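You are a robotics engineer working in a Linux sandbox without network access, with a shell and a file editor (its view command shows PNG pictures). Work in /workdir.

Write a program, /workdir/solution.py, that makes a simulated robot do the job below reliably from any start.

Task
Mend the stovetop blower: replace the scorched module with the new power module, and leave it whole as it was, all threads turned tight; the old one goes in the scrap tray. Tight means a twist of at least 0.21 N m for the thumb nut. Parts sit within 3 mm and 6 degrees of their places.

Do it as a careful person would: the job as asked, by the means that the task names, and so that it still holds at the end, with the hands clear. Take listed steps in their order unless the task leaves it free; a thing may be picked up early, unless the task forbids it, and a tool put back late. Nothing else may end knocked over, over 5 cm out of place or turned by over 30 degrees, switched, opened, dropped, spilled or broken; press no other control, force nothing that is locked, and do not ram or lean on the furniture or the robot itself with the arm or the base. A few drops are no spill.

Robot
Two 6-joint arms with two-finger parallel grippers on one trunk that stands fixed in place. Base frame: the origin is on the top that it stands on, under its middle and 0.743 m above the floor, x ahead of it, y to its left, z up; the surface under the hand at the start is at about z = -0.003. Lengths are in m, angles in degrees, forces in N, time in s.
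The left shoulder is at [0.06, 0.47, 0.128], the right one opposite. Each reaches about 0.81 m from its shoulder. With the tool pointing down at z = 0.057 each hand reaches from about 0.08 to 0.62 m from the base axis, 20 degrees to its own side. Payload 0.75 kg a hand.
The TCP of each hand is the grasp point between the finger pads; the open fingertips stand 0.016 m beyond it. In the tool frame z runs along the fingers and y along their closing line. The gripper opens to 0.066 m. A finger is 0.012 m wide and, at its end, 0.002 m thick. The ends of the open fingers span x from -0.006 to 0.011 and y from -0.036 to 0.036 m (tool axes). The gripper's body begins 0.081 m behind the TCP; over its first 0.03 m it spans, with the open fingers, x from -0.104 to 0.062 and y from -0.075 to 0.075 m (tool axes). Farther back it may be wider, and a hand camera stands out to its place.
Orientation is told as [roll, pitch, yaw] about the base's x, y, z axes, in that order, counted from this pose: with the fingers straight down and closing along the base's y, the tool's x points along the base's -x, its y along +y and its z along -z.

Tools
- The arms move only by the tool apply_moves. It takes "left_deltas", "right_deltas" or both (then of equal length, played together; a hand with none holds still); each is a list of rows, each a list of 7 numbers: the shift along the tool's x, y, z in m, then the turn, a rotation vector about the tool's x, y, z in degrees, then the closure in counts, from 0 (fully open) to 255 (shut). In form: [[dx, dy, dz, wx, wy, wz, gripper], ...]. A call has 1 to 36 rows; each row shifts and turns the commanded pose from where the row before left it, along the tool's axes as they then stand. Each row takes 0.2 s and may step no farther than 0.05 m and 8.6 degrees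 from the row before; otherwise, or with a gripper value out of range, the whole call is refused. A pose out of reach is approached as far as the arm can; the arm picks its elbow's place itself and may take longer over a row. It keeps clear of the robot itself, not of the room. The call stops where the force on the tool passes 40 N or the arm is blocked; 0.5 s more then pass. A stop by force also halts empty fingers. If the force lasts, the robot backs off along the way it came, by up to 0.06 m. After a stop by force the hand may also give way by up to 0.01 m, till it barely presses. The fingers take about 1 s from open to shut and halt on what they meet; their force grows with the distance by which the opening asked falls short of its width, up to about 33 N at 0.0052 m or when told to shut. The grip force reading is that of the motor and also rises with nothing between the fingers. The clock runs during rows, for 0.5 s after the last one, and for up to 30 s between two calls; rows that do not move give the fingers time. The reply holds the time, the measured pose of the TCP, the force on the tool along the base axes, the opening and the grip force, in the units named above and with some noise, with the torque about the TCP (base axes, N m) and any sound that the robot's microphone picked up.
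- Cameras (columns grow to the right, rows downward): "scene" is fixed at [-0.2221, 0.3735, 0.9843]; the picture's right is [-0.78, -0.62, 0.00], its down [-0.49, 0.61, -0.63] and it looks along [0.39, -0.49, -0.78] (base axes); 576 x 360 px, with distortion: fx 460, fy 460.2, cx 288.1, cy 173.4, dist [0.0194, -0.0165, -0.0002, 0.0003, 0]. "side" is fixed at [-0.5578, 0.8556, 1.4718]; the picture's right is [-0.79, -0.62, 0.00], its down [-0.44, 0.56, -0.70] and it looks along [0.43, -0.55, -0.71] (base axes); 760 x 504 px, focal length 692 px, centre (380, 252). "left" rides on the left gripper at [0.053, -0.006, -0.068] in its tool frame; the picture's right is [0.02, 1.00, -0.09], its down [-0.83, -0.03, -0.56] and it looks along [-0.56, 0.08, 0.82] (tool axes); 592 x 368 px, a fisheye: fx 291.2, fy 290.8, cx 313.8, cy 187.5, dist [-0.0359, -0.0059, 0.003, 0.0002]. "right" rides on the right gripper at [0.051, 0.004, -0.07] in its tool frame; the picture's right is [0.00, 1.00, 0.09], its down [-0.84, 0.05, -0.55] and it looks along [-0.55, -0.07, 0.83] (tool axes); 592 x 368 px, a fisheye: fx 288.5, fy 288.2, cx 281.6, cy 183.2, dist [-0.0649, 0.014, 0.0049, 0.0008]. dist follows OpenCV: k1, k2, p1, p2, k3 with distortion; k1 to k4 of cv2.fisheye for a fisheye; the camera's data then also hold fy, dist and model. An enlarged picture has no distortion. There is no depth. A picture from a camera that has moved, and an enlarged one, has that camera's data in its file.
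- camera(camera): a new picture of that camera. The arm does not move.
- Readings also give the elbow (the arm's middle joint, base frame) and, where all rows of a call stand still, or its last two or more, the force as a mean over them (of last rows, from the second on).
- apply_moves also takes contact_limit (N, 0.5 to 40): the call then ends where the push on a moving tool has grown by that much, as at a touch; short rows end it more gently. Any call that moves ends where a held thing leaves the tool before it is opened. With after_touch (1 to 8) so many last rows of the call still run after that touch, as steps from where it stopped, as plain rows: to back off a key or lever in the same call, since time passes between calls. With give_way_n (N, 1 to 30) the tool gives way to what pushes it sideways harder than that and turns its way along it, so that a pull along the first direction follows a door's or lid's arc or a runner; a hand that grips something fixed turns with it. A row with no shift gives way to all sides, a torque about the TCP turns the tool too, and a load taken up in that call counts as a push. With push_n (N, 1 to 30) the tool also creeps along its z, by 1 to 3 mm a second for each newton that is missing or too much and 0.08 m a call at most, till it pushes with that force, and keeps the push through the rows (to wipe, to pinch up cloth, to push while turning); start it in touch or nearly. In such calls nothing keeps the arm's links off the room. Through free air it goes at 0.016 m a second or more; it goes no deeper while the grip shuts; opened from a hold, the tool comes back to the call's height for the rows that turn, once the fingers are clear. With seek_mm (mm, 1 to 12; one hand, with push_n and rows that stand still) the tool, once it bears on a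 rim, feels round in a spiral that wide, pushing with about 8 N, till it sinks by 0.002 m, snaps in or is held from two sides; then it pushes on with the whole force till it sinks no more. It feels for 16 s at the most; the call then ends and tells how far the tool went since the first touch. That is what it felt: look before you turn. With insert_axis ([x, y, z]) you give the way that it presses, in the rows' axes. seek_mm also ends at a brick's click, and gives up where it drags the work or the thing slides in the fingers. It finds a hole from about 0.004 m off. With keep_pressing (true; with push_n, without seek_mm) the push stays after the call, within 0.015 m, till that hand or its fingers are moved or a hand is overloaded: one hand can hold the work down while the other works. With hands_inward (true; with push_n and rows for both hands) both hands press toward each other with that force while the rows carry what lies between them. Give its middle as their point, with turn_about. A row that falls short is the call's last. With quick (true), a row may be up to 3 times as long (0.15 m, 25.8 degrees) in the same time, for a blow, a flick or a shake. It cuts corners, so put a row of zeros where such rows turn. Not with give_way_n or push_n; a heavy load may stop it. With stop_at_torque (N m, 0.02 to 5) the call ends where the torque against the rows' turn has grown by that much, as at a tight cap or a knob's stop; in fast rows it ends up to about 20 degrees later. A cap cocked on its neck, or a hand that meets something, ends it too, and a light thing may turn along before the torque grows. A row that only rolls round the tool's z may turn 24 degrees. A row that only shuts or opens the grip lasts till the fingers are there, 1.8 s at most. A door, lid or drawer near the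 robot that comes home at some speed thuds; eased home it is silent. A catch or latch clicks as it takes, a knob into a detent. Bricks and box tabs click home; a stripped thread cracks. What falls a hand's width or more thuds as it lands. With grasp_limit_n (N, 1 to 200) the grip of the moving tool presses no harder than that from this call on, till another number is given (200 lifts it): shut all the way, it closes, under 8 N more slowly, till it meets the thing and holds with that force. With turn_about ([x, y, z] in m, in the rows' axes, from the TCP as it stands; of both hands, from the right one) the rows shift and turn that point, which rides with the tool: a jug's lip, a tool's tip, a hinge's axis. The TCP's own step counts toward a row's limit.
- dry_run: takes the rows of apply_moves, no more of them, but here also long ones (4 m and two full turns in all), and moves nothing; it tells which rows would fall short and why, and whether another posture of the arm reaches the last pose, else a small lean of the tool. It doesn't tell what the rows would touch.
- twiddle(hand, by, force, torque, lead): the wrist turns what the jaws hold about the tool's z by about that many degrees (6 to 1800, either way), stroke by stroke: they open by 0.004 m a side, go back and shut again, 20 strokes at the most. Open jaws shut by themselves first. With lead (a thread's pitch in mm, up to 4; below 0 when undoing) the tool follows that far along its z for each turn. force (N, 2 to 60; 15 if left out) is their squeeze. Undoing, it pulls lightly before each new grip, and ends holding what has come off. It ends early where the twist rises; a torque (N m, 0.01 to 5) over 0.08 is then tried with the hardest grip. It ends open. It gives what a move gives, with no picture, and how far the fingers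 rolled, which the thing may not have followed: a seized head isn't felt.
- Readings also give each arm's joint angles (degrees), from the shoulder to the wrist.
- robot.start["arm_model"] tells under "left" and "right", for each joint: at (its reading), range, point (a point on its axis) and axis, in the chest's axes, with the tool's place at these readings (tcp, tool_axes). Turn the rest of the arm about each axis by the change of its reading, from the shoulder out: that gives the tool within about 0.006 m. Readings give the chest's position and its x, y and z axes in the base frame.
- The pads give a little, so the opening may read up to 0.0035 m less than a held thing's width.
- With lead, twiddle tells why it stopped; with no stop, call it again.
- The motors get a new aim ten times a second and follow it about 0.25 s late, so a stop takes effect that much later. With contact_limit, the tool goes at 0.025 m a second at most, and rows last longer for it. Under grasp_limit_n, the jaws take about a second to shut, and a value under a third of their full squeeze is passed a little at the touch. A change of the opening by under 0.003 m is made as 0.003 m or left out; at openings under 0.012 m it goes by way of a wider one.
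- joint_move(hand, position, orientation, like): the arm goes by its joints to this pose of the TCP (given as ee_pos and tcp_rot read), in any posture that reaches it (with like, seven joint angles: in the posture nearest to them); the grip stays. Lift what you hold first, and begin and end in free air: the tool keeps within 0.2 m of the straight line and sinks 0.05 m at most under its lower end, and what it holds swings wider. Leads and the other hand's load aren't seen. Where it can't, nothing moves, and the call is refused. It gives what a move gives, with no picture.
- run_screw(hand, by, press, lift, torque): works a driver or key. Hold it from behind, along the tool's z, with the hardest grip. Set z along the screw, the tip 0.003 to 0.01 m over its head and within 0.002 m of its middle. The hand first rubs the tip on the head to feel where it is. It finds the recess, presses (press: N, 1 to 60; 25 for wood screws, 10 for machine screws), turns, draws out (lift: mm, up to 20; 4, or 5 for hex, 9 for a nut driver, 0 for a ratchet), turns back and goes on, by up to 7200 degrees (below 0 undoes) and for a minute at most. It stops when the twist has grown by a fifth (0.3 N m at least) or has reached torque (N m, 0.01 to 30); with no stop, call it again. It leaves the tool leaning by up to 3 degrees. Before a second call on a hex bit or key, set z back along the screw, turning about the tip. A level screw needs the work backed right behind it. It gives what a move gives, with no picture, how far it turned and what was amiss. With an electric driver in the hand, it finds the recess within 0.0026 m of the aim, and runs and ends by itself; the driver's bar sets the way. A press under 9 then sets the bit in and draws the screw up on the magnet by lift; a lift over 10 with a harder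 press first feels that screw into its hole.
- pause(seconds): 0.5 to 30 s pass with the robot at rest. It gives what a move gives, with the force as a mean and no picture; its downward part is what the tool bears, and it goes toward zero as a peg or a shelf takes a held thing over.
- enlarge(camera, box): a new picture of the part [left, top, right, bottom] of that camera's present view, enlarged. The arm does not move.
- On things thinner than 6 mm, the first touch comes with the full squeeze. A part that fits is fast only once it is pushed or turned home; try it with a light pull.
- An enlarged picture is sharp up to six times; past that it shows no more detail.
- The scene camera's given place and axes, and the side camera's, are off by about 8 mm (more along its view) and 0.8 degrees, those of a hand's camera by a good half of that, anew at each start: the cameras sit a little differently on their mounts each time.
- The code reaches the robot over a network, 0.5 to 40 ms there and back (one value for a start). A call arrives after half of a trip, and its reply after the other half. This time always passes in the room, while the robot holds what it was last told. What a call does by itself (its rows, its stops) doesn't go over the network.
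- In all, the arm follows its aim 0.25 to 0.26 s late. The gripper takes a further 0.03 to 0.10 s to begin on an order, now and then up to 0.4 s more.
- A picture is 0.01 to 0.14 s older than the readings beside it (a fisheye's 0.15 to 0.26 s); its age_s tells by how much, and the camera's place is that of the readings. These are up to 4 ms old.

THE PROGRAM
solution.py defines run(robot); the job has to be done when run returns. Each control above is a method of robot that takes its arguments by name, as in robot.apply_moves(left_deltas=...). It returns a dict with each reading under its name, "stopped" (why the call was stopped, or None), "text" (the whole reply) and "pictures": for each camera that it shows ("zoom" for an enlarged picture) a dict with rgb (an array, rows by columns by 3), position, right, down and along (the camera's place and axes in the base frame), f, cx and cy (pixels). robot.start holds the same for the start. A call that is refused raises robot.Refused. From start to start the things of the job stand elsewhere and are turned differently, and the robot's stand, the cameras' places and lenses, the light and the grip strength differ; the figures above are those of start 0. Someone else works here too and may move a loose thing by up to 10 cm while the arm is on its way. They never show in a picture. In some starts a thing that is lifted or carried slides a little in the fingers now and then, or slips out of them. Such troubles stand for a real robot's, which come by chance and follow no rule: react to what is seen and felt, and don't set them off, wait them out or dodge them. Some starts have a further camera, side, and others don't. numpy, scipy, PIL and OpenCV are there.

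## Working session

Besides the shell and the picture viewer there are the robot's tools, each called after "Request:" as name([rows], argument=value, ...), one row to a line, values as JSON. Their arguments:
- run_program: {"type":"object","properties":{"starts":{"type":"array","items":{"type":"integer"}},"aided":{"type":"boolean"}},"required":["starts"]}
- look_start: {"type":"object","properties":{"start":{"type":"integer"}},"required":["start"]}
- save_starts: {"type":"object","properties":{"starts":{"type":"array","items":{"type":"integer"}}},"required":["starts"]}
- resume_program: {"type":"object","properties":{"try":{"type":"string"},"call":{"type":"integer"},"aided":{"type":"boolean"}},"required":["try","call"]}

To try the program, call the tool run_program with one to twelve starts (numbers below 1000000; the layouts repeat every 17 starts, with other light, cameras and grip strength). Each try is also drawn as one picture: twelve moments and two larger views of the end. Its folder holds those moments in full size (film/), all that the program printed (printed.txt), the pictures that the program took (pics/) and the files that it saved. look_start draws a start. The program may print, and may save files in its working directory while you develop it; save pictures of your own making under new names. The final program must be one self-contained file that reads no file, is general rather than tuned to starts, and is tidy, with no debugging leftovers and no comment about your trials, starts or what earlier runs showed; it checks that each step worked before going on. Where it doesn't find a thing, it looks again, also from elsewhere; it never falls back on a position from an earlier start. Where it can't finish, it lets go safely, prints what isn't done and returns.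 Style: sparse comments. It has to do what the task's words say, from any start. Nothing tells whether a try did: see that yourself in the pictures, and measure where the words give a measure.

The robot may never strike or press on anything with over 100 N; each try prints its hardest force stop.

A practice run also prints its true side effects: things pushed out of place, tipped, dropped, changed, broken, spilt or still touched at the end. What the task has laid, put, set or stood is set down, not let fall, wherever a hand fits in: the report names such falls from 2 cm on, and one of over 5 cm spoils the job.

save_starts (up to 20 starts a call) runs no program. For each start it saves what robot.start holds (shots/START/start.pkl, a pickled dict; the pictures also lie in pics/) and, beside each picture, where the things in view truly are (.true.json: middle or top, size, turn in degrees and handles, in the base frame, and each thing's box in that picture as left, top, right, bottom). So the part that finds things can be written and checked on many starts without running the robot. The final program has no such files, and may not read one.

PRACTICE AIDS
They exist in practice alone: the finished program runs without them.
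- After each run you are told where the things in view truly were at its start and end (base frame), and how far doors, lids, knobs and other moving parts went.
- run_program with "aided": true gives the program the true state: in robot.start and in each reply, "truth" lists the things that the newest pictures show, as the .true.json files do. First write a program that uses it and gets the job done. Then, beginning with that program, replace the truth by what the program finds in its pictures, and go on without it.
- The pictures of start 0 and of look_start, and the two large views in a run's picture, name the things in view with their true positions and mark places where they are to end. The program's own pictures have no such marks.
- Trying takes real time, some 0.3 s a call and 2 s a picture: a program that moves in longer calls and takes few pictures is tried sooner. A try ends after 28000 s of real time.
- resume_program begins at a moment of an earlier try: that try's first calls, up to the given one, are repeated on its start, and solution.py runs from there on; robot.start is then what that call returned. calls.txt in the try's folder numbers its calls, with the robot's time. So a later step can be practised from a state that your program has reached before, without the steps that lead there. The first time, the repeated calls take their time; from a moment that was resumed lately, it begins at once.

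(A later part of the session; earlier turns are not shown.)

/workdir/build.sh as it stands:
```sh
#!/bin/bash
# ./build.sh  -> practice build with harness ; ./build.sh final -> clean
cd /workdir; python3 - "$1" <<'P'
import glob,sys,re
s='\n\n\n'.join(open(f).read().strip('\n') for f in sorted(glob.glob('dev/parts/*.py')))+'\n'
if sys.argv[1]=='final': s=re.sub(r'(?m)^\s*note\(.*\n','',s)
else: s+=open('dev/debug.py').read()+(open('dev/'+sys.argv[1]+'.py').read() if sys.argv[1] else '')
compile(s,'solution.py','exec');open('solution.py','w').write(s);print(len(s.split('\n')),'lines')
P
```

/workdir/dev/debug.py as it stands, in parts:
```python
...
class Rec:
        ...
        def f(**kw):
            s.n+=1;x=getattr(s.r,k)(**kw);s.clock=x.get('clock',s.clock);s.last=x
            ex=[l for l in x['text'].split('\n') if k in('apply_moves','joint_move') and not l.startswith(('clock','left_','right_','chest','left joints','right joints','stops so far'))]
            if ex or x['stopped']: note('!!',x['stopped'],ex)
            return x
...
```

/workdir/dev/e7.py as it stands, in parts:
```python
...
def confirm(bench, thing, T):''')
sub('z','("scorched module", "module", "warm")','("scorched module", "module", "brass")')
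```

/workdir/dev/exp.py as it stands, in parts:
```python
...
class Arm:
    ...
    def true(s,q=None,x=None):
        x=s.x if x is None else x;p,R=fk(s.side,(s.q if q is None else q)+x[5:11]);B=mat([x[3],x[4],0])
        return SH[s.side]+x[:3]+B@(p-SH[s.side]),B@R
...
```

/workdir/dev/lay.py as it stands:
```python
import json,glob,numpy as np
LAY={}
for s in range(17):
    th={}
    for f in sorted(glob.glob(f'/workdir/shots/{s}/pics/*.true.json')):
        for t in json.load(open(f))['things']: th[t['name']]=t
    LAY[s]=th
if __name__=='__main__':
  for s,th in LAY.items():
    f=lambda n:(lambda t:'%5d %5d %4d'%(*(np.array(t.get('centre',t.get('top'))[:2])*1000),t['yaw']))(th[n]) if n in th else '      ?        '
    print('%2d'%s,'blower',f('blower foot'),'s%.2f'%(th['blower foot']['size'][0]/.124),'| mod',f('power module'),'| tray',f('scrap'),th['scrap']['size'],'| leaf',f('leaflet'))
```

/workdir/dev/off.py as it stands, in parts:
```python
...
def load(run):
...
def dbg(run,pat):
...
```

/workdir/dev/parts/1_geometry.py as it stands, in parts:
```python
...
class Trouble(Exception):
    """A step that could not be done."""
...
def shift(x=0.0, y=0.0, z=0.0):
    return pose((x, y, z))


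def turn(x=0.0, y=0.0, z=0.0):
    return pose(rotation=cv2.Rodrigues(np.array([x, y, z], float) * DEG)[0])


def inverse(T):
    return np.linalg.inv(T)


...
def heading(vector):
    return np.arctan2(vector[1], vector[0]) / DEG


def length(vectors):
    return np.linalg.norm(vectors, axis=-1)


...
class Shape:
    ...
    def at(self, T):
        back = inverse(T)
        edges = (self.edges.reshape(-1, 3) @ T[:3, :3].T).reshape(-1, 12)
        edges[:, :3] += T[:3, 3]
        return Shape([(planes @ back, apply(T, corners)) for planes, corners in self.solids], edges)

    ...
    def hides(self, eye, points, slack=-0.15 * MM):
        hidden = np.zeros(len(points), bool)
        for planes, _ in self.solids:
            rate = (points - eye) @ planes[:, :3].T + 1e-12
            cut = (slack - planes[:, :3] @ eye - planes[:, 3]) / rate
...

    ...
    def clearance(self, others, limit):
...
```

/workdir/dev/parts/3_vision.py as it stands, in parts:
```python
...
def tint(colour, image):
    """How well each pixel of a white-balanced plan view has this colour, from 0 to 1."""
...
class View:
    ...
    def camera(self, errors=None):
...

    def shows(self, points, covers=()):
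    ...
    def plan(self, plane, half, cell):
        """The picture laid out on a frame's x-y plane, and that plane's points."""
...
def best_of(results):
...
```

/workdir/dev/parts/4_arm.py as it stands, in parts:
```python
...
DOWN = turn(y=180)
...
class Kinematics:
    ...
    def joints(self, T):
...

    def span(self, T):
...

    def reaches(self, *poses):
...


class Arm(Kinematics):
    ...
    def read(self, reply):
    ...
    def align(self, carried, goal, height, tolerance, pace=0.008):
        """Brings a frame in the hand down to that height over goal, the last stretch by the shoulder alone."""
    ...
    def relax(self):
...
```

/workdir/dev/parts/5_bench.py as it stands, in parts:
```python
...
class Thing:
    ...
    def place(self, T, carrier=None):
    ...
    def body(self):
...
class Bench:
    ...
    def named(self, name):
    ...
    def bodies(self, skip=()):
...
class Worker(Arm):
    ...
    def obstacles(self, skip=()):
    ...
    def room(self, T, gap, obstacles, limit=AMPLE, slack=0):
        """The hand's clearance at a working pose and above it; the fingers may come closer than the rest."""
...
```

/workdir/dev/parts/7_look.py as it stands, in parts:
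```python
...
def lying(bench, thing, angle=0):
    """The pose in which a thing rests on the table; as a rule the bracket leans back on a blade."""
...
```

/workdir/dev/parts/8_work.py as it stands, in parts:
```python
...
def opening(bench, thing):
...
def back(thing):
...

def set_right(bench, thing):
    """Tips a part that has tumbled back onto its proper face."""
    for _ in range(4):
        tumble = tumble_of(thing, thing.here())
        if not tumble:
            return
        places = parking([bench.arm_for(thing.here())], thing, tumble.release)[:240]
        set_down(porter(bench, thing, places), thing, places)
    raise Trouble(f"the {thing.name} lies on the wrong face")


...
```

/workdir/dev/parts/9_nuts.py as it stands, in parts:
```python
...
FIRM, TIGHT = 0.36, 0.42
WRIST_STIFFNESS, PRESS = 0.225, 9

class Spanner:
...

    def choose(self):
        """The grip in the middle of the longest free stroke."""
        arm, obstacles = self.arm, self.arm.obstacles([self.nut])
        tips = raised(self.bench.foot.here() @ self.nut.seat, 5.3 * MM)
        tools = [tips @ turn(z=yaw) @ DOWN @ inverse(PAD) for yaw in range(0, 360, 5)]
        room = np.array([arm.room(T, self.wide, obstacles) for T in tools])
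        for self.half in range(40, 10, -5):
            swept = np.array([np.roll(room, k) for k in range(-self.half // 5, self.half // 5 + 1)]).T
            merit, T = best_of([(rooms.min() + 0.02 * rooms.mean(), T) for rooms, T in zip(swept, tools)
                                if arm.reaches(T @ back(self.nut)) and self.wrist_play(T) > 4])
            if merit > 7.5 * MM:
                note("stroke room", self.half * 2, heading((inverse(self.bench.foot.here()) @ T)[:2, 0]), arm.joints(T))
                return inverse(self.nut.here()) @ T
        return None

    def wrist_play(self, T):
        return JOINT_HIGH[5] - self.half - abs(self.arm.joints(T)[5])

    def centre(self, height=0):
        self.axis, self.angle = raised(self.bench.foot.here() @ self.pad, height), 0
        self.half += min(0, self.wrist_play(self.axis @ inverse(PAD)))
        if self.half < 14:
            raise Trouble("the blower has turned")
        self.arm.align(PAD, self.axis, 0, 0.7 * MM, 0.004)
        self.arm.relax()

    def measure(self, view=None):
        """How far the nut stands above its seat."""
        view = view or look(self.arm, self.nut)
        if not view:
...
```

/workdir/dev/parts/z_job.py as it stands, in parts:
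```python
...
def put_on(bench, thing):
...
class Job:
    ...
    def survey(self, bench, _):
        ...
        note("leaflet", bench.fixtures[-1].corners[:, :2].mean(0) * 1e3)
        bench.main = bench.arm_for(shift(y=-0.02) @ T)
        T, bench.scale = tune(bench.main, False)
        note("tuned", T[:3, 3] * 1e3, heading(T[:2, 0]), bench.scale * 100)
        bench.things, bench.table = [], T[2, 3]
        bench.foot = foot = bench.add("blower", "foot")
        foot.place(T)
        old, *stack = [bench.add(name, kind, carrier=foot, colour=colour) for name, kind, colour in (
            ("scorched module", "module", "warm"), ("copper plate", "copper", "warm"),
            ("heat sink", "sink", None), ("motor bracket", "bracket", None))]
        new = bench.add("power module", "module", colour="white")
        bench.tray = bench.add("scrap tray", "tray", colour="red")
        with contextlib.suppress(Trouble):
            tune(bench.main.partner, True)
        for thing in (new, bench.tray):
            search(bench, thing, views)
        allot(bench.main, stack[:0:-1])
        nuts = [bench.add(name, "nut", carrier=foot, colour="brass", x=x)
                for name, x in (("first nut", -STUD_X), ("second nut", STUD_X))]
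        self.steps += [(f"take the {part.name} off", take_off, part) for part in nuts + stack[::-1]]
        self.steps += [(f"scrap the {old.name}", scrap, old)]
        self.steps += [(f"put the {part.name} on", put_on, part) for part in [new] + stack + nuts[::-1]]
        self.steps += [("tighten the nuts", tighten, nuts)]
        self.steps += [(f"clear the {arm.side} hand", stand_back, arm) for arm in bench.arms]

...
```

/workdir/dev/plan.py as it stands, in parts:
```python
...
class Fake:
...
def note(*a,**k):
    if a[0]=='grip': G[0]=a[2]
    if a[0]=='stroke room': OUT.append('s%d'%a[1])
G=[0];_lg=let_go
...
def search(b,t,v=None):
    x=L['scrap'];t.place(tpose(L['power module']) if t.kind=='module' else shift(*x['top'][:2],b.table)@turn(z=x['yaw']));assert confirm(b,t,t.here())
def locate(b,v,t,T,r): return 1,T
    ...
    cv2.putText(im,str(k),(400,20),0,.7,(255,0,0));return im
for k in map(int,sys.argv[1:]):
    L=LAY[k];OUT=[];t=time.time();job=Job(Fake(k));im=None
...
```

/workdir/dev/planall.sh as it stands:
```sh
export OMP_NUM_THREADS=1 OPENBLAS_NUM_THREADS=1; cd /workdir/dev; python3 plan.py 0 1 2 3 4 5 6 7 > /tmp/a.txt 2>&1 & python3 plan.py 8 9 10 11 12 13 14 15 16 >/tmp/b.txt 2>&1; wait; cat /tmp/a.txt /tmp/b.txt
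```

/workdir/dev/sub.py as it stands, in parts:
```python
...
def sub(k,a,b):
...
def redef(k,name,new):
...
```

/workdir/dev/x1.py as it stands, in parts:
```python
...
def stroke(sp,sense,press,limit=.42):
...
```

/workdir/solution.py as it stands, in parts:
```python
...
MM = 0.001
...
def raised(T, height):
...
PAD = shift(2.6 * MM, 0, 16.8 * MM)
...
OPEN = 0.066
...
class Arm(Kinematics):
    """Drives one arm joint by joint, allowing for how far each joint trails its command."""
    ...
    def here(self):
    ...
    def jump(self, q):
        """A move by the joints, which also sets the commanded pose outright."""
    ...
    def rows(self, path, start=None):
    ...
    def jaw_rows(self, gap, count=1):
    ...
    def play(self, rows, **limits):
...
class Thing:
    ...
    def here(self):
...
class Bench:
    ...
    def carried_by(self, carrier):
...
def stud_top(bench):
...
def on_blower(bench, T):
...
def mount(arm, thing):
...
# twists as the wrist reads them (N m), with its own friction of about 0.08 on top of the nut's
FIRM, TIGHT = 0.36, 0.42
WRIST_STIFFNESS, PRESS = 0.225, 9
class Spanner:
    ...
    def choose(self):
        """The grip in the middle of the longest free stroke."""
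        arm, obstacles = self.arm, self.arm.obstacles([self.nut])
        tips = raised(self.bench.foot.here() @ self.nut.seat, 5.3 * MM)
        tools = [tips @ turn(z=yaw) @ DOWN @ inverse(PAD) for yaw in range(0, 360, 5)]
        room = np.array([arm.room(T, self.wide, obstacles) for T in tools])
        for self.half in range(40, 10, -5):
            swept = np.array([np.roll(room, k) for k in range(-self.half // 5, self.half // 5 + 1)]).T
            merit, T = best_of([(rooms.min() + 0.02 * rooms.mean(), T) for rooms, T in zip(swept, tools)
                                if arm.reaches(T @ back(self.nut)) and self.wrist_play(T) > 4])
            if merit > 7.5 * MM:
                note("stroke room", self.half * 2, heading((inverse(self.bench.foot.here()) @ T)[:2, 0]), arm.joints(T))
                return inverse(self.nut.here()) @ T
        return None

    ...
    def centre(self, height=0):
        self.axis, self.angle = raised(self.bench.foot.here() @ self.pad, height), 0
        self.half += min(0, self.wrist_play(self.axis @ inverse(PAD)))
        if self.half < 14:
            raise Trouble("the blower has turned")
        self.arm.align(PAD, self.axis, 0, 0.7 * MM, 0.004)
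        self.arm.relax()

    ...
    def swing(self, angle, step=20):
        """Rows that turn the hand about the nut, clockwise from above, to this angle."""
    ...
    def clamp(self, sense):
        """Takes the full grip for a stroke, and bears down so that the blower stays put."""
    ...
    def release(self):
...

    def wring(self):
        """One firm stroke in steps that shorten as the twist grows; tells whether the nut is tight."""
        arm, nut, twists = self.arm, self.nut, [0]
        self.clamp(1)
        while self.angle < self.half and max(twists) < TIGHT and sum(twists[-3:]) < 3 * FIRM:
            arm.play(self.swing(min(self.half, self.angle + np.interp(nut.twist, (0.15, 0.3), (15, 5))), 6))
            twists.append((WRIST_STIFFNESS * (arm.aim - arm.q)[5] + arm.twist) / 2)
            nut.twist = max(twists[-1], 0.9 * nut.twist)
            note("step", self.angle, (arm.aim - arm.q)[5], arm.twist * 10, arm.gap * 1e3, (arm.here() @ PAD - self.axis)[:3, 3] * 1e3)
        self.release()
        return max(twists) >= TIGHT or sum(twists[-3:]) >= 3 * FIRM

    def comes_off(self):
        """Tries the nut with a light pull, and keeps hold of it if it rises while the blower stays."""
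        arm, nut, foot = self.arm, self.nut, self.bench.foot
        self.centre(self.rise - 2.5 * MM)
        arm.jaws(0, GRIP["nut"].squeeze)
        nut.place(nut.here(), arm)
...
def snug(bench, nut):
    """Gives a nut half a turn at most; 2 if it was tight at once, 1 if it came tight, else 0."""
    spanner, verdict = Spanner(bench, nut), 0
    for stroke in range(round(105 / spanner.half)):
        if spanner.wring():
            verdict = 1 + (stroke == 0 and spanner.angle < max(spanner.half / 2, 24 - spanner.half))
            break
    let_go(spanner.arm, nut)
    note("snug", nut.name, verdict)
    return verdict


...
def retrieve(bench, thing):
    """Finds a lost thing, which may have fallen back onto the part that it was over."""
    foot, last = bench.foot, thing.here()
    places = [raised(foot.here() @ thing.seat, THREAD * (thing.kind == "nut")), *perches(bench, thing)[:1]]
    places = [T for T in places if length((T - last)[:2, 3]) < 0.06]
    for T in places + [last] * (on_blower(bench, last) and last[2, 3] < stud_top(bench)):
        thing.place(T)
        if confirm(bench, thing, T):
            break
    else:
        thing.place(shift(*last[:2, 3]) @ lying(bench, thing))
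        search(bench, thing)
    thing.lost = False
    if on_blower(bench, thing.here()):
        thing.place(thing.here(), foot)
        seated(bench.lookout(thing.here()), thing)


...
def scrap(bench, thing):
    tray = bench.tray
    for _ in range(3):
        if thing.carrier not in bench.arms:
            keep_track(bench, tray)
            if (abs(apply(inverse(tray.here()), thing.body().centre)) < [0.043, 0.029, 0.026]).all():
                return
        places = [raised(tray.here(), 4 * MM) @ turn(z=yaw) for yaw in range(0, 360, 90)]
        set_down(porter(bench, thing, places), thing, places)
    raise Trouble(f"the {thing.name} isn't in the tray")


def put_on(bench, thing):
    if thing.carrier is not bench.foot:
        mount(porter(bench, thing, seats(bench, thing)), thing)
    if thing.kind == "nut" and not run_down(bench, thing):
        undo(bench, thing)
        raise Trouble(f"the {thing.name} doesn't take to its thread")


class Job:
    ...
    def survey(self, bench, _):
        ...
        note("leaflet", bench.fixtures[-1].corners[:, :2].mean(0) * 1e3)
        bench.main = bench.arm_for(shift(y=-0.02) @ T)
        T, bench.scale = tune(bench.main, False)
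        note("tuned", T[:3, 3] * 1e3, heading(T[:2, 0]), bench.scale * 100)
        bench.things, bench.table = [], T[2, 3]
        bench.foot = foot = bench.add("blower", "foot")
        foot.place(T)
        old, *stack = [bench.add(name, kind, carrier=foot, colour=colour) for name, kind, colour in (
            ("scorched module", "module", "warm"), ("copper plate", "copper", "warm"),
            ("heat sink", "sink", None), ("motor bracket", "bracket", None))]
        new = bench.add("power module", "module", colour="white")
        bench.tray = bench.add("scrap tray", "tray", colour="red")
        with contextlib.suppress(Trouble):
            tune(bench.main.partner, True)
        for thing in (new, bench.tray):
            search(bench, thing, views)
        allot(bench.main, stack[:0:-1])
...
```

```bash
cd /workdir && rm -rf runs/024_*/dbg runs/025_*/dbg runs/026_*/dbg runs/028_*/dbg runs/01?_start3/*.pkl && rmdir dev/parts_028 dev/parts_031 dev/parts_032b; du -sh /workdir
cd dev && cat > /tmp/e1.py <<'E'
from sub import *
sub(9,'FIRM, TIGHT = 0.36, 0.42','ROLLING, FIRM, TIGHT = 0.32, 0.36, 0.42')
sub(9,'for self.half in range(40, 10, -5):','for self.half, least in ((40, 7.5), (35, 7.5), (30, 7.5), (25, 7), (20, 4.5)):')
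sub(9,'if merit > 7.5 * MM:','if merit > least * MM:')
sub(9,'note("stroke room", self.half * 2,','note("stroke room", self.half * 2, merit * 1e3,')
sub(9,'if self.half < 14:','if self.half < 18:')
redef(9,'wring','''
    def wring(self):
        """One firm stroke in steps that shorten as the twist grows; tells whether the nut is tight."""
        def tight():
            fingers_rolled = max(twists) > max(ROLLING, twists[-1] + 0.13)
            return fingers_rolled or max(twists) >= TIGHT or sum(twists[-3:]) >= 3 * FIRM

        arm, nut, twists = self.arm, self.nut, [0]
        self.clamp(1)
        while self.angle < self.half and not tight():
            arm.play(self.swing(min(self.half, self.angle + np.interp(nut.twist, (0.15, 0.3), (15, 5))), 6))
            twists.append((WRIST_STIFFNESS * (arm.aim - arm.q)[5] + arm.twist) / 2)
            nut.twist = max(twists[-1], 0.9 * nut.twist)
            note("step", self.angle, (arm.aim - arm.q)[5], arm.twist * 10, arm.gap * 1e3, (arm.here() @ PAD - self.axis)[:3, 3] * 1e3)
        self.release()
        return tight()
''')
sub(9,'spanner.angle < max(spanner.half / 2, 24 - spanner.half))','spanner.half + spanner.angle < 60)')
sub('z','''    for T in places + [last] * (on_blower(bench, last) and last[2, 3] < stud_top(bench)):
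''','''    if on_blower(bench, last) and last[2, 3] < stud_top(bench):
        places.append(last)
    for T in places:
''')
sub('z','''    if thing.carrier is not bench.foot:
        mount(''','''    if thing.carrier is not bench.foot:
        set_right(bench, thing)
        mount(''')
sub('z','''                return
        places = [raised(tray''','''                return
            set_right(bench, thing)
        places = [raised(tray''')
sub('z','("scorched module", "module", "warm")','("scorched module", "module", "brass")')
E
PYTHONPATH=. python3 /tmp/e1.py && sed -i "s/OUT.append('s%d'%a\[1\])/OUT.append('s%d(%.1f)'%(a[1],a[2]))/" plan.py
time bash planall.sh
```

```text
1.9G	/workdir
0 10 left10 right10 s50(7.7)>40 s80(11.7)>36 Lmot:15@40>26 Lhea:15@40>29 Lcop:10@40>29 Lsco:9@40>51 Rsco:13@51>23 Lpow:9@52>40 Lcop:12@29>40 Lhea:15@29>40 Lmot:15@26>40 Lsec:10@36>42 s80(11.7)>42 Lfir:10@40>39 s50(7.7)>39
1 11 right10 left10 s50(7.3)>23 s80(11.9)>21 Rmot:15@41>31 Rhea:15@41>33 Rcop:10@41>33 Rsco:8/8@41>23 Rpow:8/8@60>41 Rcop:12@33>41 Rhea:15@33>41 Rmot:15@31>41 Rsec:11@21>37 s80(11.9)>37 Rfir:11@23>46 s50(7.3)>46
2 8 right10 left10 s50(7.3)>45 s80(12.2)>50 Rmot:15@42>29 Rhea:15@42>33 Rcop:10@42>33 Rsco:8/8@42>19 Lpow:8/8@40>52 Rcop:12@33>42 Rhea:15@33>42 Rmot:15@29>42 Rsec:11@50>37 s80(12.2)>37 Rfir:11@45>47 s50(7.3)>47
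3 10 left10 right10 s50(7.2)>35 s40(5.8)>29 Lmot:15@39>26 Lhea:15@39>28 Lcop:10@39>28 Lsco:8/8@39>50 Rsco:12@47>29 Lpow:8/8@45>39 Lcop:12@28>39 Lhea:15@28>39 Lmot:15@26>39 Lsec:11@29>43 s40(5.8)>43 Lfir:11@35>36 s50(7.2)>36
4 10 right10 left10 s50(8.8)>42 s80(11.8)>26 Rmot:15@42>36 Rhea:15@42>25 Rcop:10@42>25 Rsco:8@42>26 Rpow:8@29>42 Rcop:12@25>42 Rhea:15@25>42 Rmot:15@36>42 Rsec:11@26>37 s80(11.8)>37 Rfir:11@42>47 s50(8.8)>47
5 11 left9 right10 s60(7.5)>43 s40(9.0)>19 Lmot:15@30>31 Lhea:15@30>24 Lcop:10@30>24 Lsco:9@30>50 Rpow:15@31>57 Lpow:9@37>30 Lcop:12@24>30 Lhea:15@24>30 Lmot:15@31>30 Lsec:10@19>33 s40(9.0)>33 Lfir:10@43>27 s60(7.5)>27
6 10 left10 right10 s50(7.1)>35 s80(10.4)>40 Lmot:15@49>33 Lhea:15@49>31 Lcop:9@49>31 Lsco:10@49>48 Rsco:13@48>21 Lpow:8@39>49 Lcop:12@31>49 Lhea:15@31>49 Lmot:15@33>49 Rsec:9@40>50 s80(10.4)>50 Lfir:8@35>45 s50(7.1)>45
7 1 left9 right10 s50(7.1)>23 FAIL take_off the hand can't get at the second nut ['undo', '__init__', 'approach']
8 9 right10 left10 s60(7.7)>23 s80(10.8)>52 Rmot:15@47>22 Rhea:15@47>34 Rcop:9@47>34 Rsco:10@47>38 Rpow:10@32>47 Rcop:12@34>47 Rhea:15@34>47 Rmot:15@22>47 Rsec:10@52>43 s80(10.8)>43 Rfir:10@23>52 s60(7.7)>52
9 10 right10 left10 s50(8.8)>36 s80(11.8)>32 Rmot:15@46>23 Rhea:15@46>41 Rcop:10@46>41 Rsco:8@46>26 Rpow:7@35>46 Rcop:12@41>46 Rhea:15@41>46 Rmot:15@23>46 Rsec:11@32>41 s80(11.8)>41 Rfir:11@36>51 s50(8.8)>51
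10 16 left10 right9 s40(8.1)>29 s80(10.4)>26 Lmot:15@37>25 Lhea:15@37>30 Lcop:9@37>30 Lsco:10@37>51 Rsco:13@43>39 Rpow:15@20>43 Lpow:10@51>37 Lcop:12@30>37 Lhea:15@30>37 Lmot:15@25>37 Lsec:9@26>41 s80(10.4)>41 Lfir:9@29>34 s40(8.1)>34
11 10 right10 left10 s50(7.9)>25 s80(10.4)>19 Rmot:15@34>39 Rhea:15@34>33 Rcop:9@34>33 Rsco:10@34>16 Rpow:10@48>34 Rcop:12@33>34 Rhea:15@33>34 Rmot:15@39>34 Rsec:9@19>29 s80(10.4)>29 Rfir:9@25>38 s50(7.9)>38
12 9 right10 left10 s50(8.0)>28 s80(10.1)>24 Rmot:15@34>36 Rhea:15@34>21 Rcop:9@34>21 Rsco:10@34>22 Rpow:10@40>34 Rcop:12@21>34 Rhea:15@21>34 Rmot:15@36>34 Rsec:9@24>31 s80(10.1)>31 Rfir:9@28>38 s50(8.0)>38
13 12 left10 right9 s50(8.8)>19 s40(7.1)>47 Lmot:15@38>31 Lhea:15@38>22 Lcop:10@38>22 Lsco:8@38>53 Rsco:13@41>27 Lpow:8@52>38 Lcop:12@22>38 Lhea:15@22>38 Lmot:15@31>38 Lsec:10@47>42 s40(7.1)>42 Lfir:11@19>35 s50(8.8)>35
14 11 left9 right9 s50(8.0)>30 s80(8.0)>19 Lmot:15@29>20 Lhea:15@29>40 Lcop:9@29>40 Lsco:10@29>53 Rsco:13@41>24 Lpow:10@50>29 Lcop:12@40>29 Lhea:15@40>29 Lmot:15@20>29 Lsec:9@19>33 s80(8.0)>33 Lfir:8@30>26 s50(8.0)>26
15 9 right10 left10 s50(7.9)>39 s80(10.4)>44 Rmot:15@47>32 Rhea:15@47>37 Rcop:9@47>37 Rsco:10@47>26 Lpow:10@34>49 Rcop:12@37>47 Rhea:15@37>47 Rmot:15@33>47 Rsec:9@44>43 s80(10.4)>43 Rfir:9@39>50 s50(7.9)>50
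16 12 right10 left10 s50(7.7)>38 s80(10.1)>30 Rmot:15@49>39 Rhea:15@49>37 Rcop:9@49>37 Rsco:10@49>24 Lpow:10@31>46 Rcop:12@37>49 Rhea:15@37>49 Rmot:15@39>49 Rsec:9@30>45 s80(10.1)>45 Lfir:9@38>42 s50(7.7)>42
real	1m43.349s
user	2m57.895s
sys	0m0.695s
```

```bash
cd /workdir/dev && cat > /tmp/t1.py <<'E'
import sys
src=open('plan.py').read().split("for k in map(int,sys.argv")[0]
exec(src)
for k in (7,3,5):
    L=LAY[k];OUT=[];job=Job(Fake(k));st=job.steps.pop(0);st[1](job.bench,None);b=job.bench
    print(k,b.foot.here()[:3,3].round(3),round(heading(b.foot.here()[:2,0])),b.scale,b.main.side)
    for nm in('first nut','second nut'):
      n=b.named(nm)
      for arm in b.arms:
        obs=arm.obstacles([n]);tips=raised(b.foot.here()@n.seat,5.3*MM)
        tools=[tips@turn(z=y)@DOWN@inverse(PAD) for y in range(0,360,5)]
        print(nm,arm.side,round(arm.span(tips),2),' '.join('%d:%d/%d'%(y,round(1e3*arm.room(T,opening(b,n),obs)),arm.joints(T)[5]) for y,T in zip(range(0,360,5),tools) if arm.room(T,opening(b,n),obs)>.003))
E
python3 /tmp/t1.py
```

```text
Traceback (most recent call last):
  File "/tmp/t1.py", line 3, in <module>
    exec(src)
    ~~~~^^^^^
  File "<string>", line 2, in <module>
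ModuleNotFoundError: No module named 'lay'
```

```bash
cd /workdir/dev && PYTHONPATH=. python3 /tmp/t1.py
```

```text
Traceback (most recent call last):
  File "/tmp/t1.py", line 3, in <module>
    exec(src)
    ~~~~^^^^^
  File "<string>", line 1, in <module>
  File "<string>", line 3, in <module>
  File "/workdir/dev/parts/1_geometry.py", line 6, in <module>
    import cv2
ModuleNotFoundError: No module named 'cv2'
```

```bash
cd /workdir/dev && echo $PYTHONPATH; python3 - < /tmp/t1.py
```

```text
7 [ 0.199  0.185 -0.009] -107 0.9758064516129032 left
first nut left 0.28 0:6/49 5:6/44 10:5/39 15:5/34 20:4/29 25:5/24 30:5/19 35:6/14 40:7/9 45:8/4 50:9/0 55:10/-5 60:9/-10 65:8/-15 70:7/-20 75:8/-25 80:9/-29 85:11/-34 90:14/-39 95:14/-44 100:13/-49 105:10/-54 110:8/-59 115:7/-64 120:4/-69 125:4/-74 130:4/-79 135:4/-84 140:4/-89 145:4/-94 150:4/-99 155:4/-104 160:4/-109 165:4/-114 170:5/-119 175:6/-124 180:6/-129 185:6/-134 190:6/-139 195:5/-144 200:4/-149 205:4/-155 210:4/-160 215:5/-165 240:10/169 245:8/164 250:7/159 255:5/154 260:6/149 265:7/144 270:10/139 275:12/134 280:13/129 285:12/124 290:12/119 295:12/114 300:10/109 305:9/104 310:8/99 315:7/94 320:6/89 325:5/84 330:5/79 335:4/74 340:4/69 345:4/64 350:5/59 355:6/54
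first nut right 0.72 
second nut left 0.35 0:14/37 5:11/32 10:8/27 15:4/22 20:4/17 25:4/12 30:4/7 35:4/2 40:4/-2 45:4/-7 50:4/-12 55:4/-17 60:5/-22 65:7/-27 70:9/-32 75:11/-37 80:13/-42 85:12/-47 90:10/-52 95:7/-57 100:4/-62 105:3/-67 110:4/-71 115:5/-76 120:6/-81 125:7/-86 130:7/-91 135:6/-96 140:6/-101 145:6/-106 150:4/-111 170:6/-132 175:8/-137 180:11/-142 185:13/-147 190:13/-152 195:12/-157 200:11/-162 205:11/-167 230:13/167 235:12/162 240:12/157 245:12/152 250:12/147 255:12/142 260:10/137 265:8/132 270:6/127 290:4/107 295:5/102 300:6/97 305:7/92 310:7/87 315:6/82 320:6/77 325:6/72 330:4/67 335:3/62 340:4/57 345:7/52 350:10/47 355:12/42
second nut right 0.62 
3 [ 0.248  0.117 -0.006] -110 1.0725806451612905 left
first nut left 0.37 0:6/53 5:6/48 10:6/44 15:5/39 20:5/34 25:5/29 30:5/24 35:6/19 40:6/14 45:6/9 50:6/4 55:6/0 60:6/-5 65:6/-10 70:6/-15 75:6/-20 80:7/-25 85:10/-30 90:14/-35 95:14/-40 100:14/-45 105:10/-50 110:7/-55 165:5/-110 170:5/-115 175:6/-120 180:6/-125 185:6/-130 190:5/-135 195:5/-140 200:4/-145 205:4/-150 210:4/-155 215:5/-160 220:6/-165 245:6/169 250:6/164 255:6/159 260:6/154 265:7/149 270:11/144 275:14/139 280:14/133 285:13/128 290:13/123 295:13/118 300:11/113 305:9/108 310:8/103 315:7/98 320:6/93 325:5/88 330:5/83 335:4/78 340:4/73 345:4/68 350:5/63 355:6/58
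first nut right 0.67 
second nut left 0.44 0:14/42 5:12/37 10:8/32 15:5/27 65:5/-22 70:7/-27 75:11/-32 80:14/-36 85:14/-41 90:11/-46 95:9/-51 100:6/-56 105:5/-61 110:6/-66 115:6/-71 120:6/-76 125:6/-81 130:6/-86 135:6/-91 140:6/-96 145:6/-101 150:6/-106 155:5/-111 160:3/-116 165:4/-121 170:7/-126 175:10/-131 180:12/-136 185:14/-141 190:14/-147 195:13/-152 200:12/-157 205:12/-162 210:12/-167 235:13/167 240:13/162 245:13/157 250:13/152 255:13/147 260:12/142 265:10/137 270:8/132 275:5/127 280:3/122 285:4/117 290:6/112 295:6/107 300:6/102 305:6/97 310:6/92 315:6/87 320:6/82 325:6/77 330:6/72 335:5/67 340:5/62 345:8/57 350:10/52 355:13/47
second nut right 0.56 
5 [ 0.2    0.204 -0.007] -121 1.032258064516129 left
first nut left 0.28 0:6/67 5:6/62 10:6/57 15:5/52 20:5/47 25:4/42 30:5/37 35:6/32 40:6/27 45:7/22 50:8/17 55:9/12 60:9/7 65:9/2 70:9/-2 75:9/-7 80:9/-11 85:11/-16 90:14/-21 95:14/-26 100:13/-31 105:10/-36 110:6/-41 115:4/-46 170:5/-101 175:6/-106 180:6/-111 185:6/-116 190:6/-121 195:5/-126 200:4/-131 205:4/-136 210:4/-141 215:5/-146 220:6/-151 225:7/-156 230:8/-161 235:9/-166 260:8/167 265:9/162 270:10/157 275:14/152 280:14/147 285:13/142 290:12/137 295:12/132 300:11/127 305:10/122 310:9/117 315:7/112 320:6/107 325:6/102 330:5/97 335:4/92 340:4/87 345:4/82 350:5/77 355:6/72
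first nut right 0.74 
second nut left 0.33 0:14/50 5:11/45 10:8/40 15:5/35 60:3/-8 65:5/-13 70:8/-18 75:11/-23 80:14/-28 85:13/-33 90:10/-38 95:8/-43 100:5/-48 105:4/-53 110:5/-58 115:7/-63 120:8/-68 125:8/-73 130:8/-78 135:8/-83 140:8/-88 145:7/-93 150:6/-98 155:4/-103 165:3/-113 170:7/-118 175:9/-123 180:12/-128 185:14/-133 190:13/-138 195:12/-143 200:12/-148 205:12/-153 210:11/-158 215:13/-163 220:13/-168 245:12/165 250:12/160 255:13/155 260:11/150 265:9/145 270:7/140 275:4/135 285:3/125 290:5/120 295:7/115 300:8/110 305:8/105 310:8/100 315:8/95 320:8/90 325:7/85 330:6/80 335:4/75 340:4/70 345:7/65 350:10/60 355:13/55
second nut right 0.64 
```

```bash
cd /workdir/dev && python3 - <<'E'
import pickle
for k in (0,5,9):
    s=pickle.load(open(f'/workdir/shots/{k}/start.pkl','rb'))
    m=s['arm_model']['left'];print(type(m), list(m)[:10] if isinstance(m,dict) else len(m))
    print([j['range'] for j in m['joints']] if 'joints' in m else m)
E
cat > /tmp/e2.py <<'E'
from sub import *
sub(9,'WRIST_STIFFNESS, PRESS = 0.225, 9','WRIST_STIFFNESS, PRESS, ROLL_LIMIT = 0.225, 9, 173')
redef(9,'choose','''
    def choose(self):
        """The grip in the middle of the longest free stroke."""
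        arm, obstacles = self.arm, self.arm.obstacles([self.nut])
        tips = raised(self.bench.foot.here() @ self.nut.seat, 5.3 * MM) @ DOWN
        tools = [tips @ turn(z=roll - self.roll(tips)) @ inverse(PAD) for roll in np.arange(2.5, 360, 5)]
        room = np.array([arm.room(T, self.wide, obstacles, slack=4) for T in tools])
        for self.half, least in ((40, 7.5), (35, 7.5), (30, 7.5), (25, 7), (20, 4.5)):
            swept = np.array([np.roll(room, k) for k in range(-self.half // 5, self.half // 5 + 1)]).T
            merit, T = best_of([(rooms.min() + 0.02 * rooms.mean(), T) for rooms, T in zip(swept, tools)
                                if arm.reaches(T @ back(self.nut))])
            if merit > least * MM:
                note("stroke room", self.half * 2, merit * 1e3, heading((inverse(self.bench.foot.here()) @ T)[:2, 0]), arm.joints(T))
                return inverse(self.nut.here()) @ T
        return None
''')
redef(9,'wrist_play','''
    def roll(self, tips):
        return self.arm.joints(tips @ inverse(PAD))[5]
''')
redef(9,'centre','''
    def centre(self, height=0):
        roll = self.roll(self.bench.foot.here() @ self.pad)
        excess = max(0, abs(roll) + self.half - ROLL_LIMIT) / 2
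        self.pad, self.half = self.pad @ turn(z=-np.sign(roll) * excess), self.half - excess
        if self.half < 17.5:
            raise Trouble("the blower has turned")
        self.axis, self.angle = raised(self.bench.foot.here() @ self.pad, height), 0
        self.arm.align(PAD, self.axis, 0, 0.7 * MM, 0.004)
        self.arm.relax()
''')
E
python3 - < /tmp/e2.py && bash planall.sh | awk '{print $1,$2,$5,$6, $NF}'; grep -c FAIL /tmp/a.txt /tmp/b.txt; grep LIMIT /tmp/a.txt /tmp/b.txt
```

```text
<class 'dict'> ['at', 'range', 'point', 'axis', 'slides', 'tcp', 'tool_axes']
{'at': [48.91, -1.49, 0.01, 73.54, 0.08, 108.62, 48.81], 'range': [[-175.0, 175.0], [-104.0, 70.0], [0.0, 0.0], [2.0, 178.0], [-175.0, 175.0], [-105.0, 126.0], [-175.0, 175.0]], 'point': [[0.06, 0.47, -0.048], [0.06, 0.47, 0.0], [0.06, 0.47, 0.0], [0.094, 0.431, 0.3015], [0.219, 0.2876, 0.3631], [0.2816, 0.2159, 0.3939], [0.2807, 0.2168, 0.2892]], 'axis': [[0.0, 0.0, -1.0], [0.7537, 0.6572, 0.0], [0.0, 0.0, 0.0], [0.7537, 0.6572, 0.0], [-0.6252, 0.717, -0.3082], [0.754, 0.6569, -0.0013], [0.0087, -0.008, 0.9999]], 'slides': [False, False, False, False, False, False, False], 'tcp': [0.2799, 0.2175, 0.1942], 'tool_axes': [[-1.0, 0.0014, 0.0079], [0.0014, 1.0, 0.008], [-0.0079, 0.008, -0.9999]]}
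<class 'dict'> ['at', 'range', 'point', 'axis', 'slides', 'tcp', 'tool_axes']
{'at': [2.31, -17.25, 0.0, 96.72, -0.17, 101.04, 2.27], 'range': [[-175.0, 175.0], [-104.0, 70.0], [0.0, 0.0], [2.0, 178.0], [-175.0, 175.0], [-105.0, 126.0], [-175.0, 175.0]], 'point': [[0.06, 0.47, -0.048], [0.06, 0.47, 0.0], [0.06, 0.47, 0.0], [0.0279, 0.4713, 0.3042], [0.2244, 0.4634, 0.3408], [0.3226, 0.4594, 0.359], [0.3217, 0.4597, 0.2543]], 'axis': [[0.0, 0.0, -1.0], [0.0404, 0.9992, 0.0], [0.0, 0.0, 0.0], [0.0404, 0.9992, 0.0], [-0.9823, 0.0397, -0.1828], [0.0398, 0.9992, 0.003], [0.0087, -0.0033, 1.0]], 'slides': [False, False, False, False, False, False, False], 'tcp': [0.321, 0.46, 0.1593], 'tool_axes': [[-1.0, -0.0007, 0.0079], [-0.0006, 1.0, 0.0033], [-0.0079, 0.0033, -1.0]]}
<class 'dict'> ['at', 'range', 'point', 'axis', 'slides', 'tcp', 'tool_axes']
{'at': [0.15, -2.94, 0.01, 82.37, -0.1, 101.28, 0.08], 'range': [[-175.0, 175.0], [-104.0, 70.0], [0.0, 0.0], [2.0, 178.0], [-175.0, 175.0], [-105.0, 126.0], [-175.0, 175.0]], 'point': [[0.06, 0.47, -0.048], [0.06, 0.47, 0.0], [0.06, 0.47, 0.0], [0.1041, 0.4699, 0.3027], [0.3007, 0.4694, 0.3394], [0.399, 0.4691, 0.3577], [0.3977, 0.4693, 0.253]], 'axis': [[0.0, 0.0, -1.0], [0.0027, 1.0, 0.0], [0.0, 0.0, 0.0], [0.0027, 1.0, 0.0], [-0.983, 0.0026, -0.1834], [0.0023, 1.0, 0.0018], [0.0124, -0.0018, 0.9999]], 'slides': [False, False, False, False, False, False, False], 'tcp': [0.3966, 0.4695, 0.158], 'tool_axes': [[-0.9999, 0.0001, 0.0116], [0.0001, 1.0, 0.0018], [-0.0116, 0.0018, -0.9999]]}
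0 10 s50(7.6)>40 s80(11.3)>36 s50(7.6)>39
1 10 s40(8.7)>23 s80(11.4)>21 s40(8.7)>46
2 8 s40(8.8)>45 s80(12.3)>50 s40(8.8)>47
3 11 s40(8.6)>35 s40(10.0)>29 s40(8.6)>36
4 10 s50(8.8)>42 s80(11.7)>26 s50(8.8)>47
5 8 s60(7.5)>43 s50(8.3)>39 s60(7.5)>27
6 9 s50(7.5)>35 s80(9.8)>40 s50(7.5)>45
7 7 s50(7.4)>39 s40(8.5)>22 s50(7.4)>28
8 9 s60(7.8)>23 s80(10.6)>52 s60(7.8)>52
9 9 s60(7.9)>36 s80(11.0)>32 s60(7.9)>51
10 16 s40(8.2)>29 s80(10.4)>26 s40(8.2)>34
11 10 s50(8.0)>25 s80(10.4)>19 s50(8.0)>38
12 8 s50(8.0)>28 s80(10.1)>24 s50(8.0)>38
13 11 s50(8.8)>19 s40(10.7)>47 s50(8.8)>35
14 9 s50(8.0)>30 s80(8.0)>19 s50(8.0)>26
15 8 s50(8.1)>39 s80(10.2)>44 s50(8.1)>50
16 12 s50(8.0)>38 s80(10.0)>30 s50(8.0)>42
/tmp/a.txt:0
/tmp/b.txt:0
```

```bash
cd /workdir/dev && cat > plan4.py <<'E'
# tumbled / displaced parts: plan4.py LAYOUTS
src=open('plan.py').read().split("for k in map(int,sys.argv")[0];exec(src)
import copy,os
_search=search
NEXT={('nut',30):0,('nut',102):90,('bracket',5):0,('sink',50):0,('sink',125):90,('copper',55):0,('module',45):0}
def search(b,t,v=None):
    if v: return _search(b,t,v)
    T=t.here();a=heading([T[2,2],T[2,1]]);key=min((k for k in NEXT if k[0]==t.kind),key=lambda k:abs(k[1]-a))
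    t.place(shift(*T[:2,3])@turn(z=heading(T[:2,0]))@lying(b,t,NEXT[key]))
CASES={'motor bracket':[0,-90,85],'heat sink':[0,90,180],'copper plate':[0],'power module':[0],'first nut':[0,90,180]}
for k in map(int,sys.argv[1:]):
    L=LAY[k];OUT=[];job=Job(Fake(k));rng=np.random.default_rng(k+int(os.environ.get('SEED',0)))
    while job.steps:
        lab,act,sub_=job.steps.pop(0)
        if act is put_on:
          for ang in CASES.get(sub_.name,[]):
            for a in job.bench.arms: a.robot=None
            b=copy.deepcopy(job.bench);t=b.named(sub_.name);OUT=[];t0=time.time();home=t.here()[:2,3]
            for a in b.arms: a.q=a.joints(a.home);a.away=False
            for n in range(2000):
                p=home+(b.foot.here()[:2,3]-home)*rng.uniform(0,1)**2+rng.normal(0,.025+n*1e-4,2)
                t.place(shift(*p)@turn(z=heading(t.here()[:2,0])+rng.normal(0,35 if t.kind!='nut' else 200))@lying(b,t,ang))
                if t.body().clearance(b.bodies([t]),.02)>.012 and length(p-b.foot.here()[:2,3])>.07: break
            try: put_on(b,t);r='ok'
            except Trouble as e: r='FAIL '+str(e)+' '+str([f.name for f in traceback.extract_tb(e.__traceback__)][2:])
            print(k,t.kind,ang,(p*100).round(),int(time.time()-t0),' '.join(OUT).replace('/0','').replace(' >','>'),r,flush=True)
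        act(job.bench,sub_)
E
export OMP_NUM_THREADS=1 OPENBLAS_NUM_THREADS=1; (python3 plan4.py 0 1 2 3 4 5 6 7 > /tmp/a.txt 2>&1 &  python3 plan4.py 8 9 10 11 12 13 14 15 16 > /tmp/b.txt 2>&1; wait); cat /tmp/a.txt /tmp/b.txt | awk '{k=$2" "$3; n[k]++; if($NF=="ok")o[k]++} END{for(k in n)print k,o[k]"/"n[k]}' | sort; cat /tmp/a.txt /tmp/b.txt | grep -v 'ok$' | cut -c1-200 | head -50
```

```text
[ 78. /1
[ 80. /1
bracket -90 17/17
bracket 0 15/17
bracket 85 17/17
copper 0 17/17
module 0 17/17
nut 0 17/17
nut 180 12/17
nut 90 15/17
sink 0 17/17
sink 180 15/17
sink 90 15/17
5 sink 180 [26. 31.] 0  FAIL the hand can't get at the heat sink ['set_right', 'set_down', 'pick', 'pick', 'approach']
5 nut 180 [24.  4.] 10 Rfir:15/180@53>55 FAIL the hand can't get at the first nut ['set_right', 'set_down', 'pick', 'pick', 'approach']
6 nut 180 [21.  4.] 16  FAIL the hand can't get at the first nut ['set_right', 'set_down', 'pick', 'pick', 'approach']
   LIMIT [ 80.  47.  21.   8. 115.  65.]
8 nut 90 [  4. -14.] 6 Rfir:13/74@33>37 Rfir:7/8@37>52 s60(7.8) FAIL there is no clear way for the arm ['run_down', '__init__', 'approach', 'travel', 'route']
8 nut 180 [ 7. -9.] 10  FAIL the hand can't get at the first nut ['set_right', 'set_down', 'pick', 'pick', 'approach']
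11 bracket 0 [ 29. -18.] 5  FAIL the hand can't get at the motor bracket ['mount', 'pick', 'pick', 'approach']
14 sink 90 [11.  8.] 0 Lhea:8/90@39 FAIL there is no clear way for the arm ['set_right', 'set_down', 'bring', 'travel', 'route']
14 sink 180 [13. 10.] 5  FAIL the hand can't get at the heat sink ['set_right', 'set_down', 'pick', 'pick', 'approach']
14 bracket 0 [16. 28.] 5  FAIL the hand can't get at the motor bracket ['mount', 'pick', 'pick', 'approach']
14 nut 180 [16. 25.] 24  FAIL the hand can't get at the first nut ['set_right', 'set_down', 'pick', 'pick', 'approach']
   LIMIT [ 78.  46.  22.   6. 117.  46.]
15 nut 90 [ 24. -13.] 5 Rfir:13/74@38>38 Rfir:6/8@38>50 s50(8.1) FAIL there is no clear way for the arm ['run_down', '__init__', 'approach', 'travel', 'route']
16 sink 90 [ 10. -10.] 5  FAIL the hand can't get at the heat sink ['set_right', 'set_down', 'pick', 'pick', 'approach']
16 nut 180 [23. 10.] 18  FAIL the hand can't get at the first nut ['set_right', 'set_down', 'pick', 'pick', 'approach']
```

```bash
cd /workdir && cat > dev/inject.py <<'E'

# ---- practice only: opens the jaws during some carries, to test the recovery
RNG=np.random.default_rng(int(os.getcwd().split('start')[-1])*7+int(os.getcwd().split('/')[-1][:3]));FUSE=[None];DROPS=[0];P_DROP=0.22;MAX_DROPS=3
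_take=take_up
def take_up(arm,thing):
    FUSE[0]=None
    if RNG.random()<P_DROP and DROPS[0]<MAX_DROPS and arm.bench.outlook==0: FUSE[0]=int(RNG.integers(5,22) if RNG.random()<.4 else RNG.integers(22,70))
    _take(arm,thing)
_play=Arm.play
def play(s,rows,**k):
    held=s.bench.carried_by(s)
    if FUSE[0] is None or not held or s.closure!=255: return _play(s,rows,**k)
    if len(rows)<FUSE[0]:
        FUSE[0]-=len(rows);return _play(s,rows,**k)
    n=FUSE[0];FUSE[0]=None;DROPS[0]+=1
    _play(s,rows[:n]);_play(s,s.jaw_rows(min(OPEN,s.gap+.012),4));_play(s,s.jaw_rows(0,3));s.jump(s.q)
    note('INJECT',held[0].name,held[0].here()[:3,3]*1e3,s.gap*1e3);print('inject',REC.n,held[0].name,(held[0].here()[:3,3]*1e3).round())
    raise Trouble('injected')
Arm.play=play
_confirm=confirm
def confirm(bench,thing,T):
    r=_confirm(bench,thing,T)
    if thing.lost:
        tr=[t for t in REC.last.get('truth') or [] if 'centre' in t]
        if tr:
            c=thing.body().centre;t=min(tr,key=lambda t:length(np.array(t['centre'])-c));note('truth',r,t['name'],np.array(t['centre'])*1e3,np.array(t['size'])*1e3,'mine',c*1e3,thing.here()[2,:3]*10)
    return r
E
cat > ag <<'E'
#!/usr/bin/env python3
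# ag RUNGLOB [before] [after] : context of mishaps
import sys,glob,re
B,A=(int(x) for x in (sys.argv[2:]+['2','0'][len(sys.argv)-2:])[:2])
for d in sorted(glob.glob('/workdir/runs/'+sys.argv[1])):
    L=[l.rstrip() for l in open(d+'/log.txt') if '  moved' not in l];I=sorted({j for i,l in enumerate(L) if 'AGAIN' in l for j in range(max(0,i-B),min(len(L),i+A+1))})
    if I: print('##',d.split('/')[-1])
    for j in I: print(re.sub(r'\b0\.','.',re.sub(r'-?\b0\.0\b','0',L[j]))[:150])
E
chmod +x ag; ./build.sh inject; python3 -m pyflakes solution.py 2>/dev/null | head; python3 - <<'E'
import json
print(json.load(open('/workdir/shots/0/pics/000_left.true.json')) if __import__('os').path.exists('/workdir/shots/0/pics/000_left.true.json') else __import__('os').listdir('/workdir/shots/0/pics'))
E
```

```text
1938 lines
{'time_s': 0.0, 'things': [{'name': 'blower foot', 'centre': [0.129, 0.068, 0.077], 'size': [0.128, 0.086, 0.161], 'yaw': -10.0, 'tilt': 0, 'foot_top_z': [-0.003, 0.157], 'box': [73, -109, 244, 63]}, {'name': 'power module', 'centre': [0.099, -0.051, 0.003], 'size': [0.041, 0.041, 0.012], 'yaw': -172.0, 'tilt': 0, 'foot_top_z': [-0.003, 0.009], 'box': [88, -24, 126, 17]}, {'name': 'heat sink', 'centre': [0.129, 0.068, 0.117], 'size': [0.128, 0.051, 0.039], 'yaw': -10.0, 'tilt': 0, 'foot_top_z': [0.097, 0.136], 'box': [76, -87, 205, 56]}, {'name': 'motor bracket', 'centre': [0.126, 0.055, 0.156], 'size': [0.123, 0.04, 0.06], 'yaw': -10.0, 'tilt': 90, 'foot_top_z': [0.136, 0.176], 'box': [59, -97, 192, 57]}, {'name': 'propeller', 'centre': [0.121, 0.025, 0.162], 'size': [0.144, 0.144, 0.026], 'yaw': -10.0, 'tilt': 90, 'foot_top_z': [0.09, 0.234], 'box': [12, -102, 166, 82]}, {'name': 'thumb nut', 'centre': [0.078, 0.077, 0.152], 'size': [0.027, 0.027, 0.015], 'yaw':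 -10.0, 'tilt': 0, 'foot_top_z': [0.144, 0.16], 'box': [108, -99, 165, -51]}, {'name': 'thumb nut', 'centre': [0.179, 0.059, 0.153], 'size': [0.027, 0.027, 0.015], 'yaw': 65.0, 'tilt': 0, 'foot_top_z': [0.146, 0.161], 'box': [98, -3, 139, 40]}, {'name': 'scorched module', 'centre': [0.129, 0.068, 0.083], 'size': [0.041, 0.041, 0.012], 'yaw': -10.0, 'tilt': 0, 'foot_top_z': [0.077, 0.089], 'box': [162, -43, 184, -5]}, {'name': 'scrap', 'top': [0.069, -0.234, 0.0], 'size': [0.116, 0.089], 'yaw': 6.0}, {'name': 'leaflet', 'centre': [0.449, 0.2, 0.136], 'size': [0.441, 0.202, 0.279], 'yaw': -81.0, 'tilt': 0, 'foot_top_z': [-0.003, 0.275], 'box': [130, 105, 501, 361]}]}
```

```bash
cd /workdir/dev && cat > /tmp/t14.py <<'E'
exec(open('off.py').read())
for name,J,x in dbg('027_*','*_look'):
    v,nm,T=x;b=J.bench
    try: old=[t for t in b.things if t.name=='scorched module'][0];cop=[t for t in b.things if t.name=='copper plate'][0];new=[t for t in b.things if t.name=='power module'][0]
    except IndexError: continue
    if cop.carrier is b.foot: continue
    for t in (old,new):
      if (nm=='blower' and t.carrier is b.foot and cop.carrier is None) or (nm==t.name and t.carrier is None and t is old):
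        body=t.shape.at(t.here());r=[]
        image, grid = v.plan(shift(*body.centre[:2], body.high[2] - MM), 100, MM);points = grid.reshape(-1, 3);top = body.hides(v.camera()[:3, 3], points) & v.shows(points)
        print(name,t.name[:3],nm[:3],top.sum(),*['%.2f'%tint(c,image).ravel()[top].mean() for c in('brass','warm','white')],end=' | ')
E
timeout 500 python3 - < /tmp/t14.py 2>&1 | cut -c1-3500
```

```text
100:0302_look sco blo 1373 0.87 0.80 0.00 | 101:0261_look sco blo 1405 0.69 0.36 0.00 | 85:0273_look sco blo 1710 0.86 0.76 0.00 | 86:0280_look sco blo 1828 0.83 0.68 0.00 | 87:0287_look sco blo 1872 0.76 0.50 0.00 | 88:0293_look sco blo 1833 0.78 0.62 0.01 | 88:0306_look sco blo 1829 0.78 0.63 0.01 | 90:0256_look sco blo 1711 0.75 0.56 0.00 | 91:0307_look sco blo 1532 0.85 0.76 0.00 | 92:0274_look sco blo 1505 0.83 0.72 0.00 | 96:0255_look sco blo 1390 0.76 0.59 0.00 | 97:0256_look sco blo 1411 0.84 0.72 0.00 | 
```

```bash
cd /workdir && rm -rf runs/027_*/dbg && du -sh .
```

```text
647M	.
```

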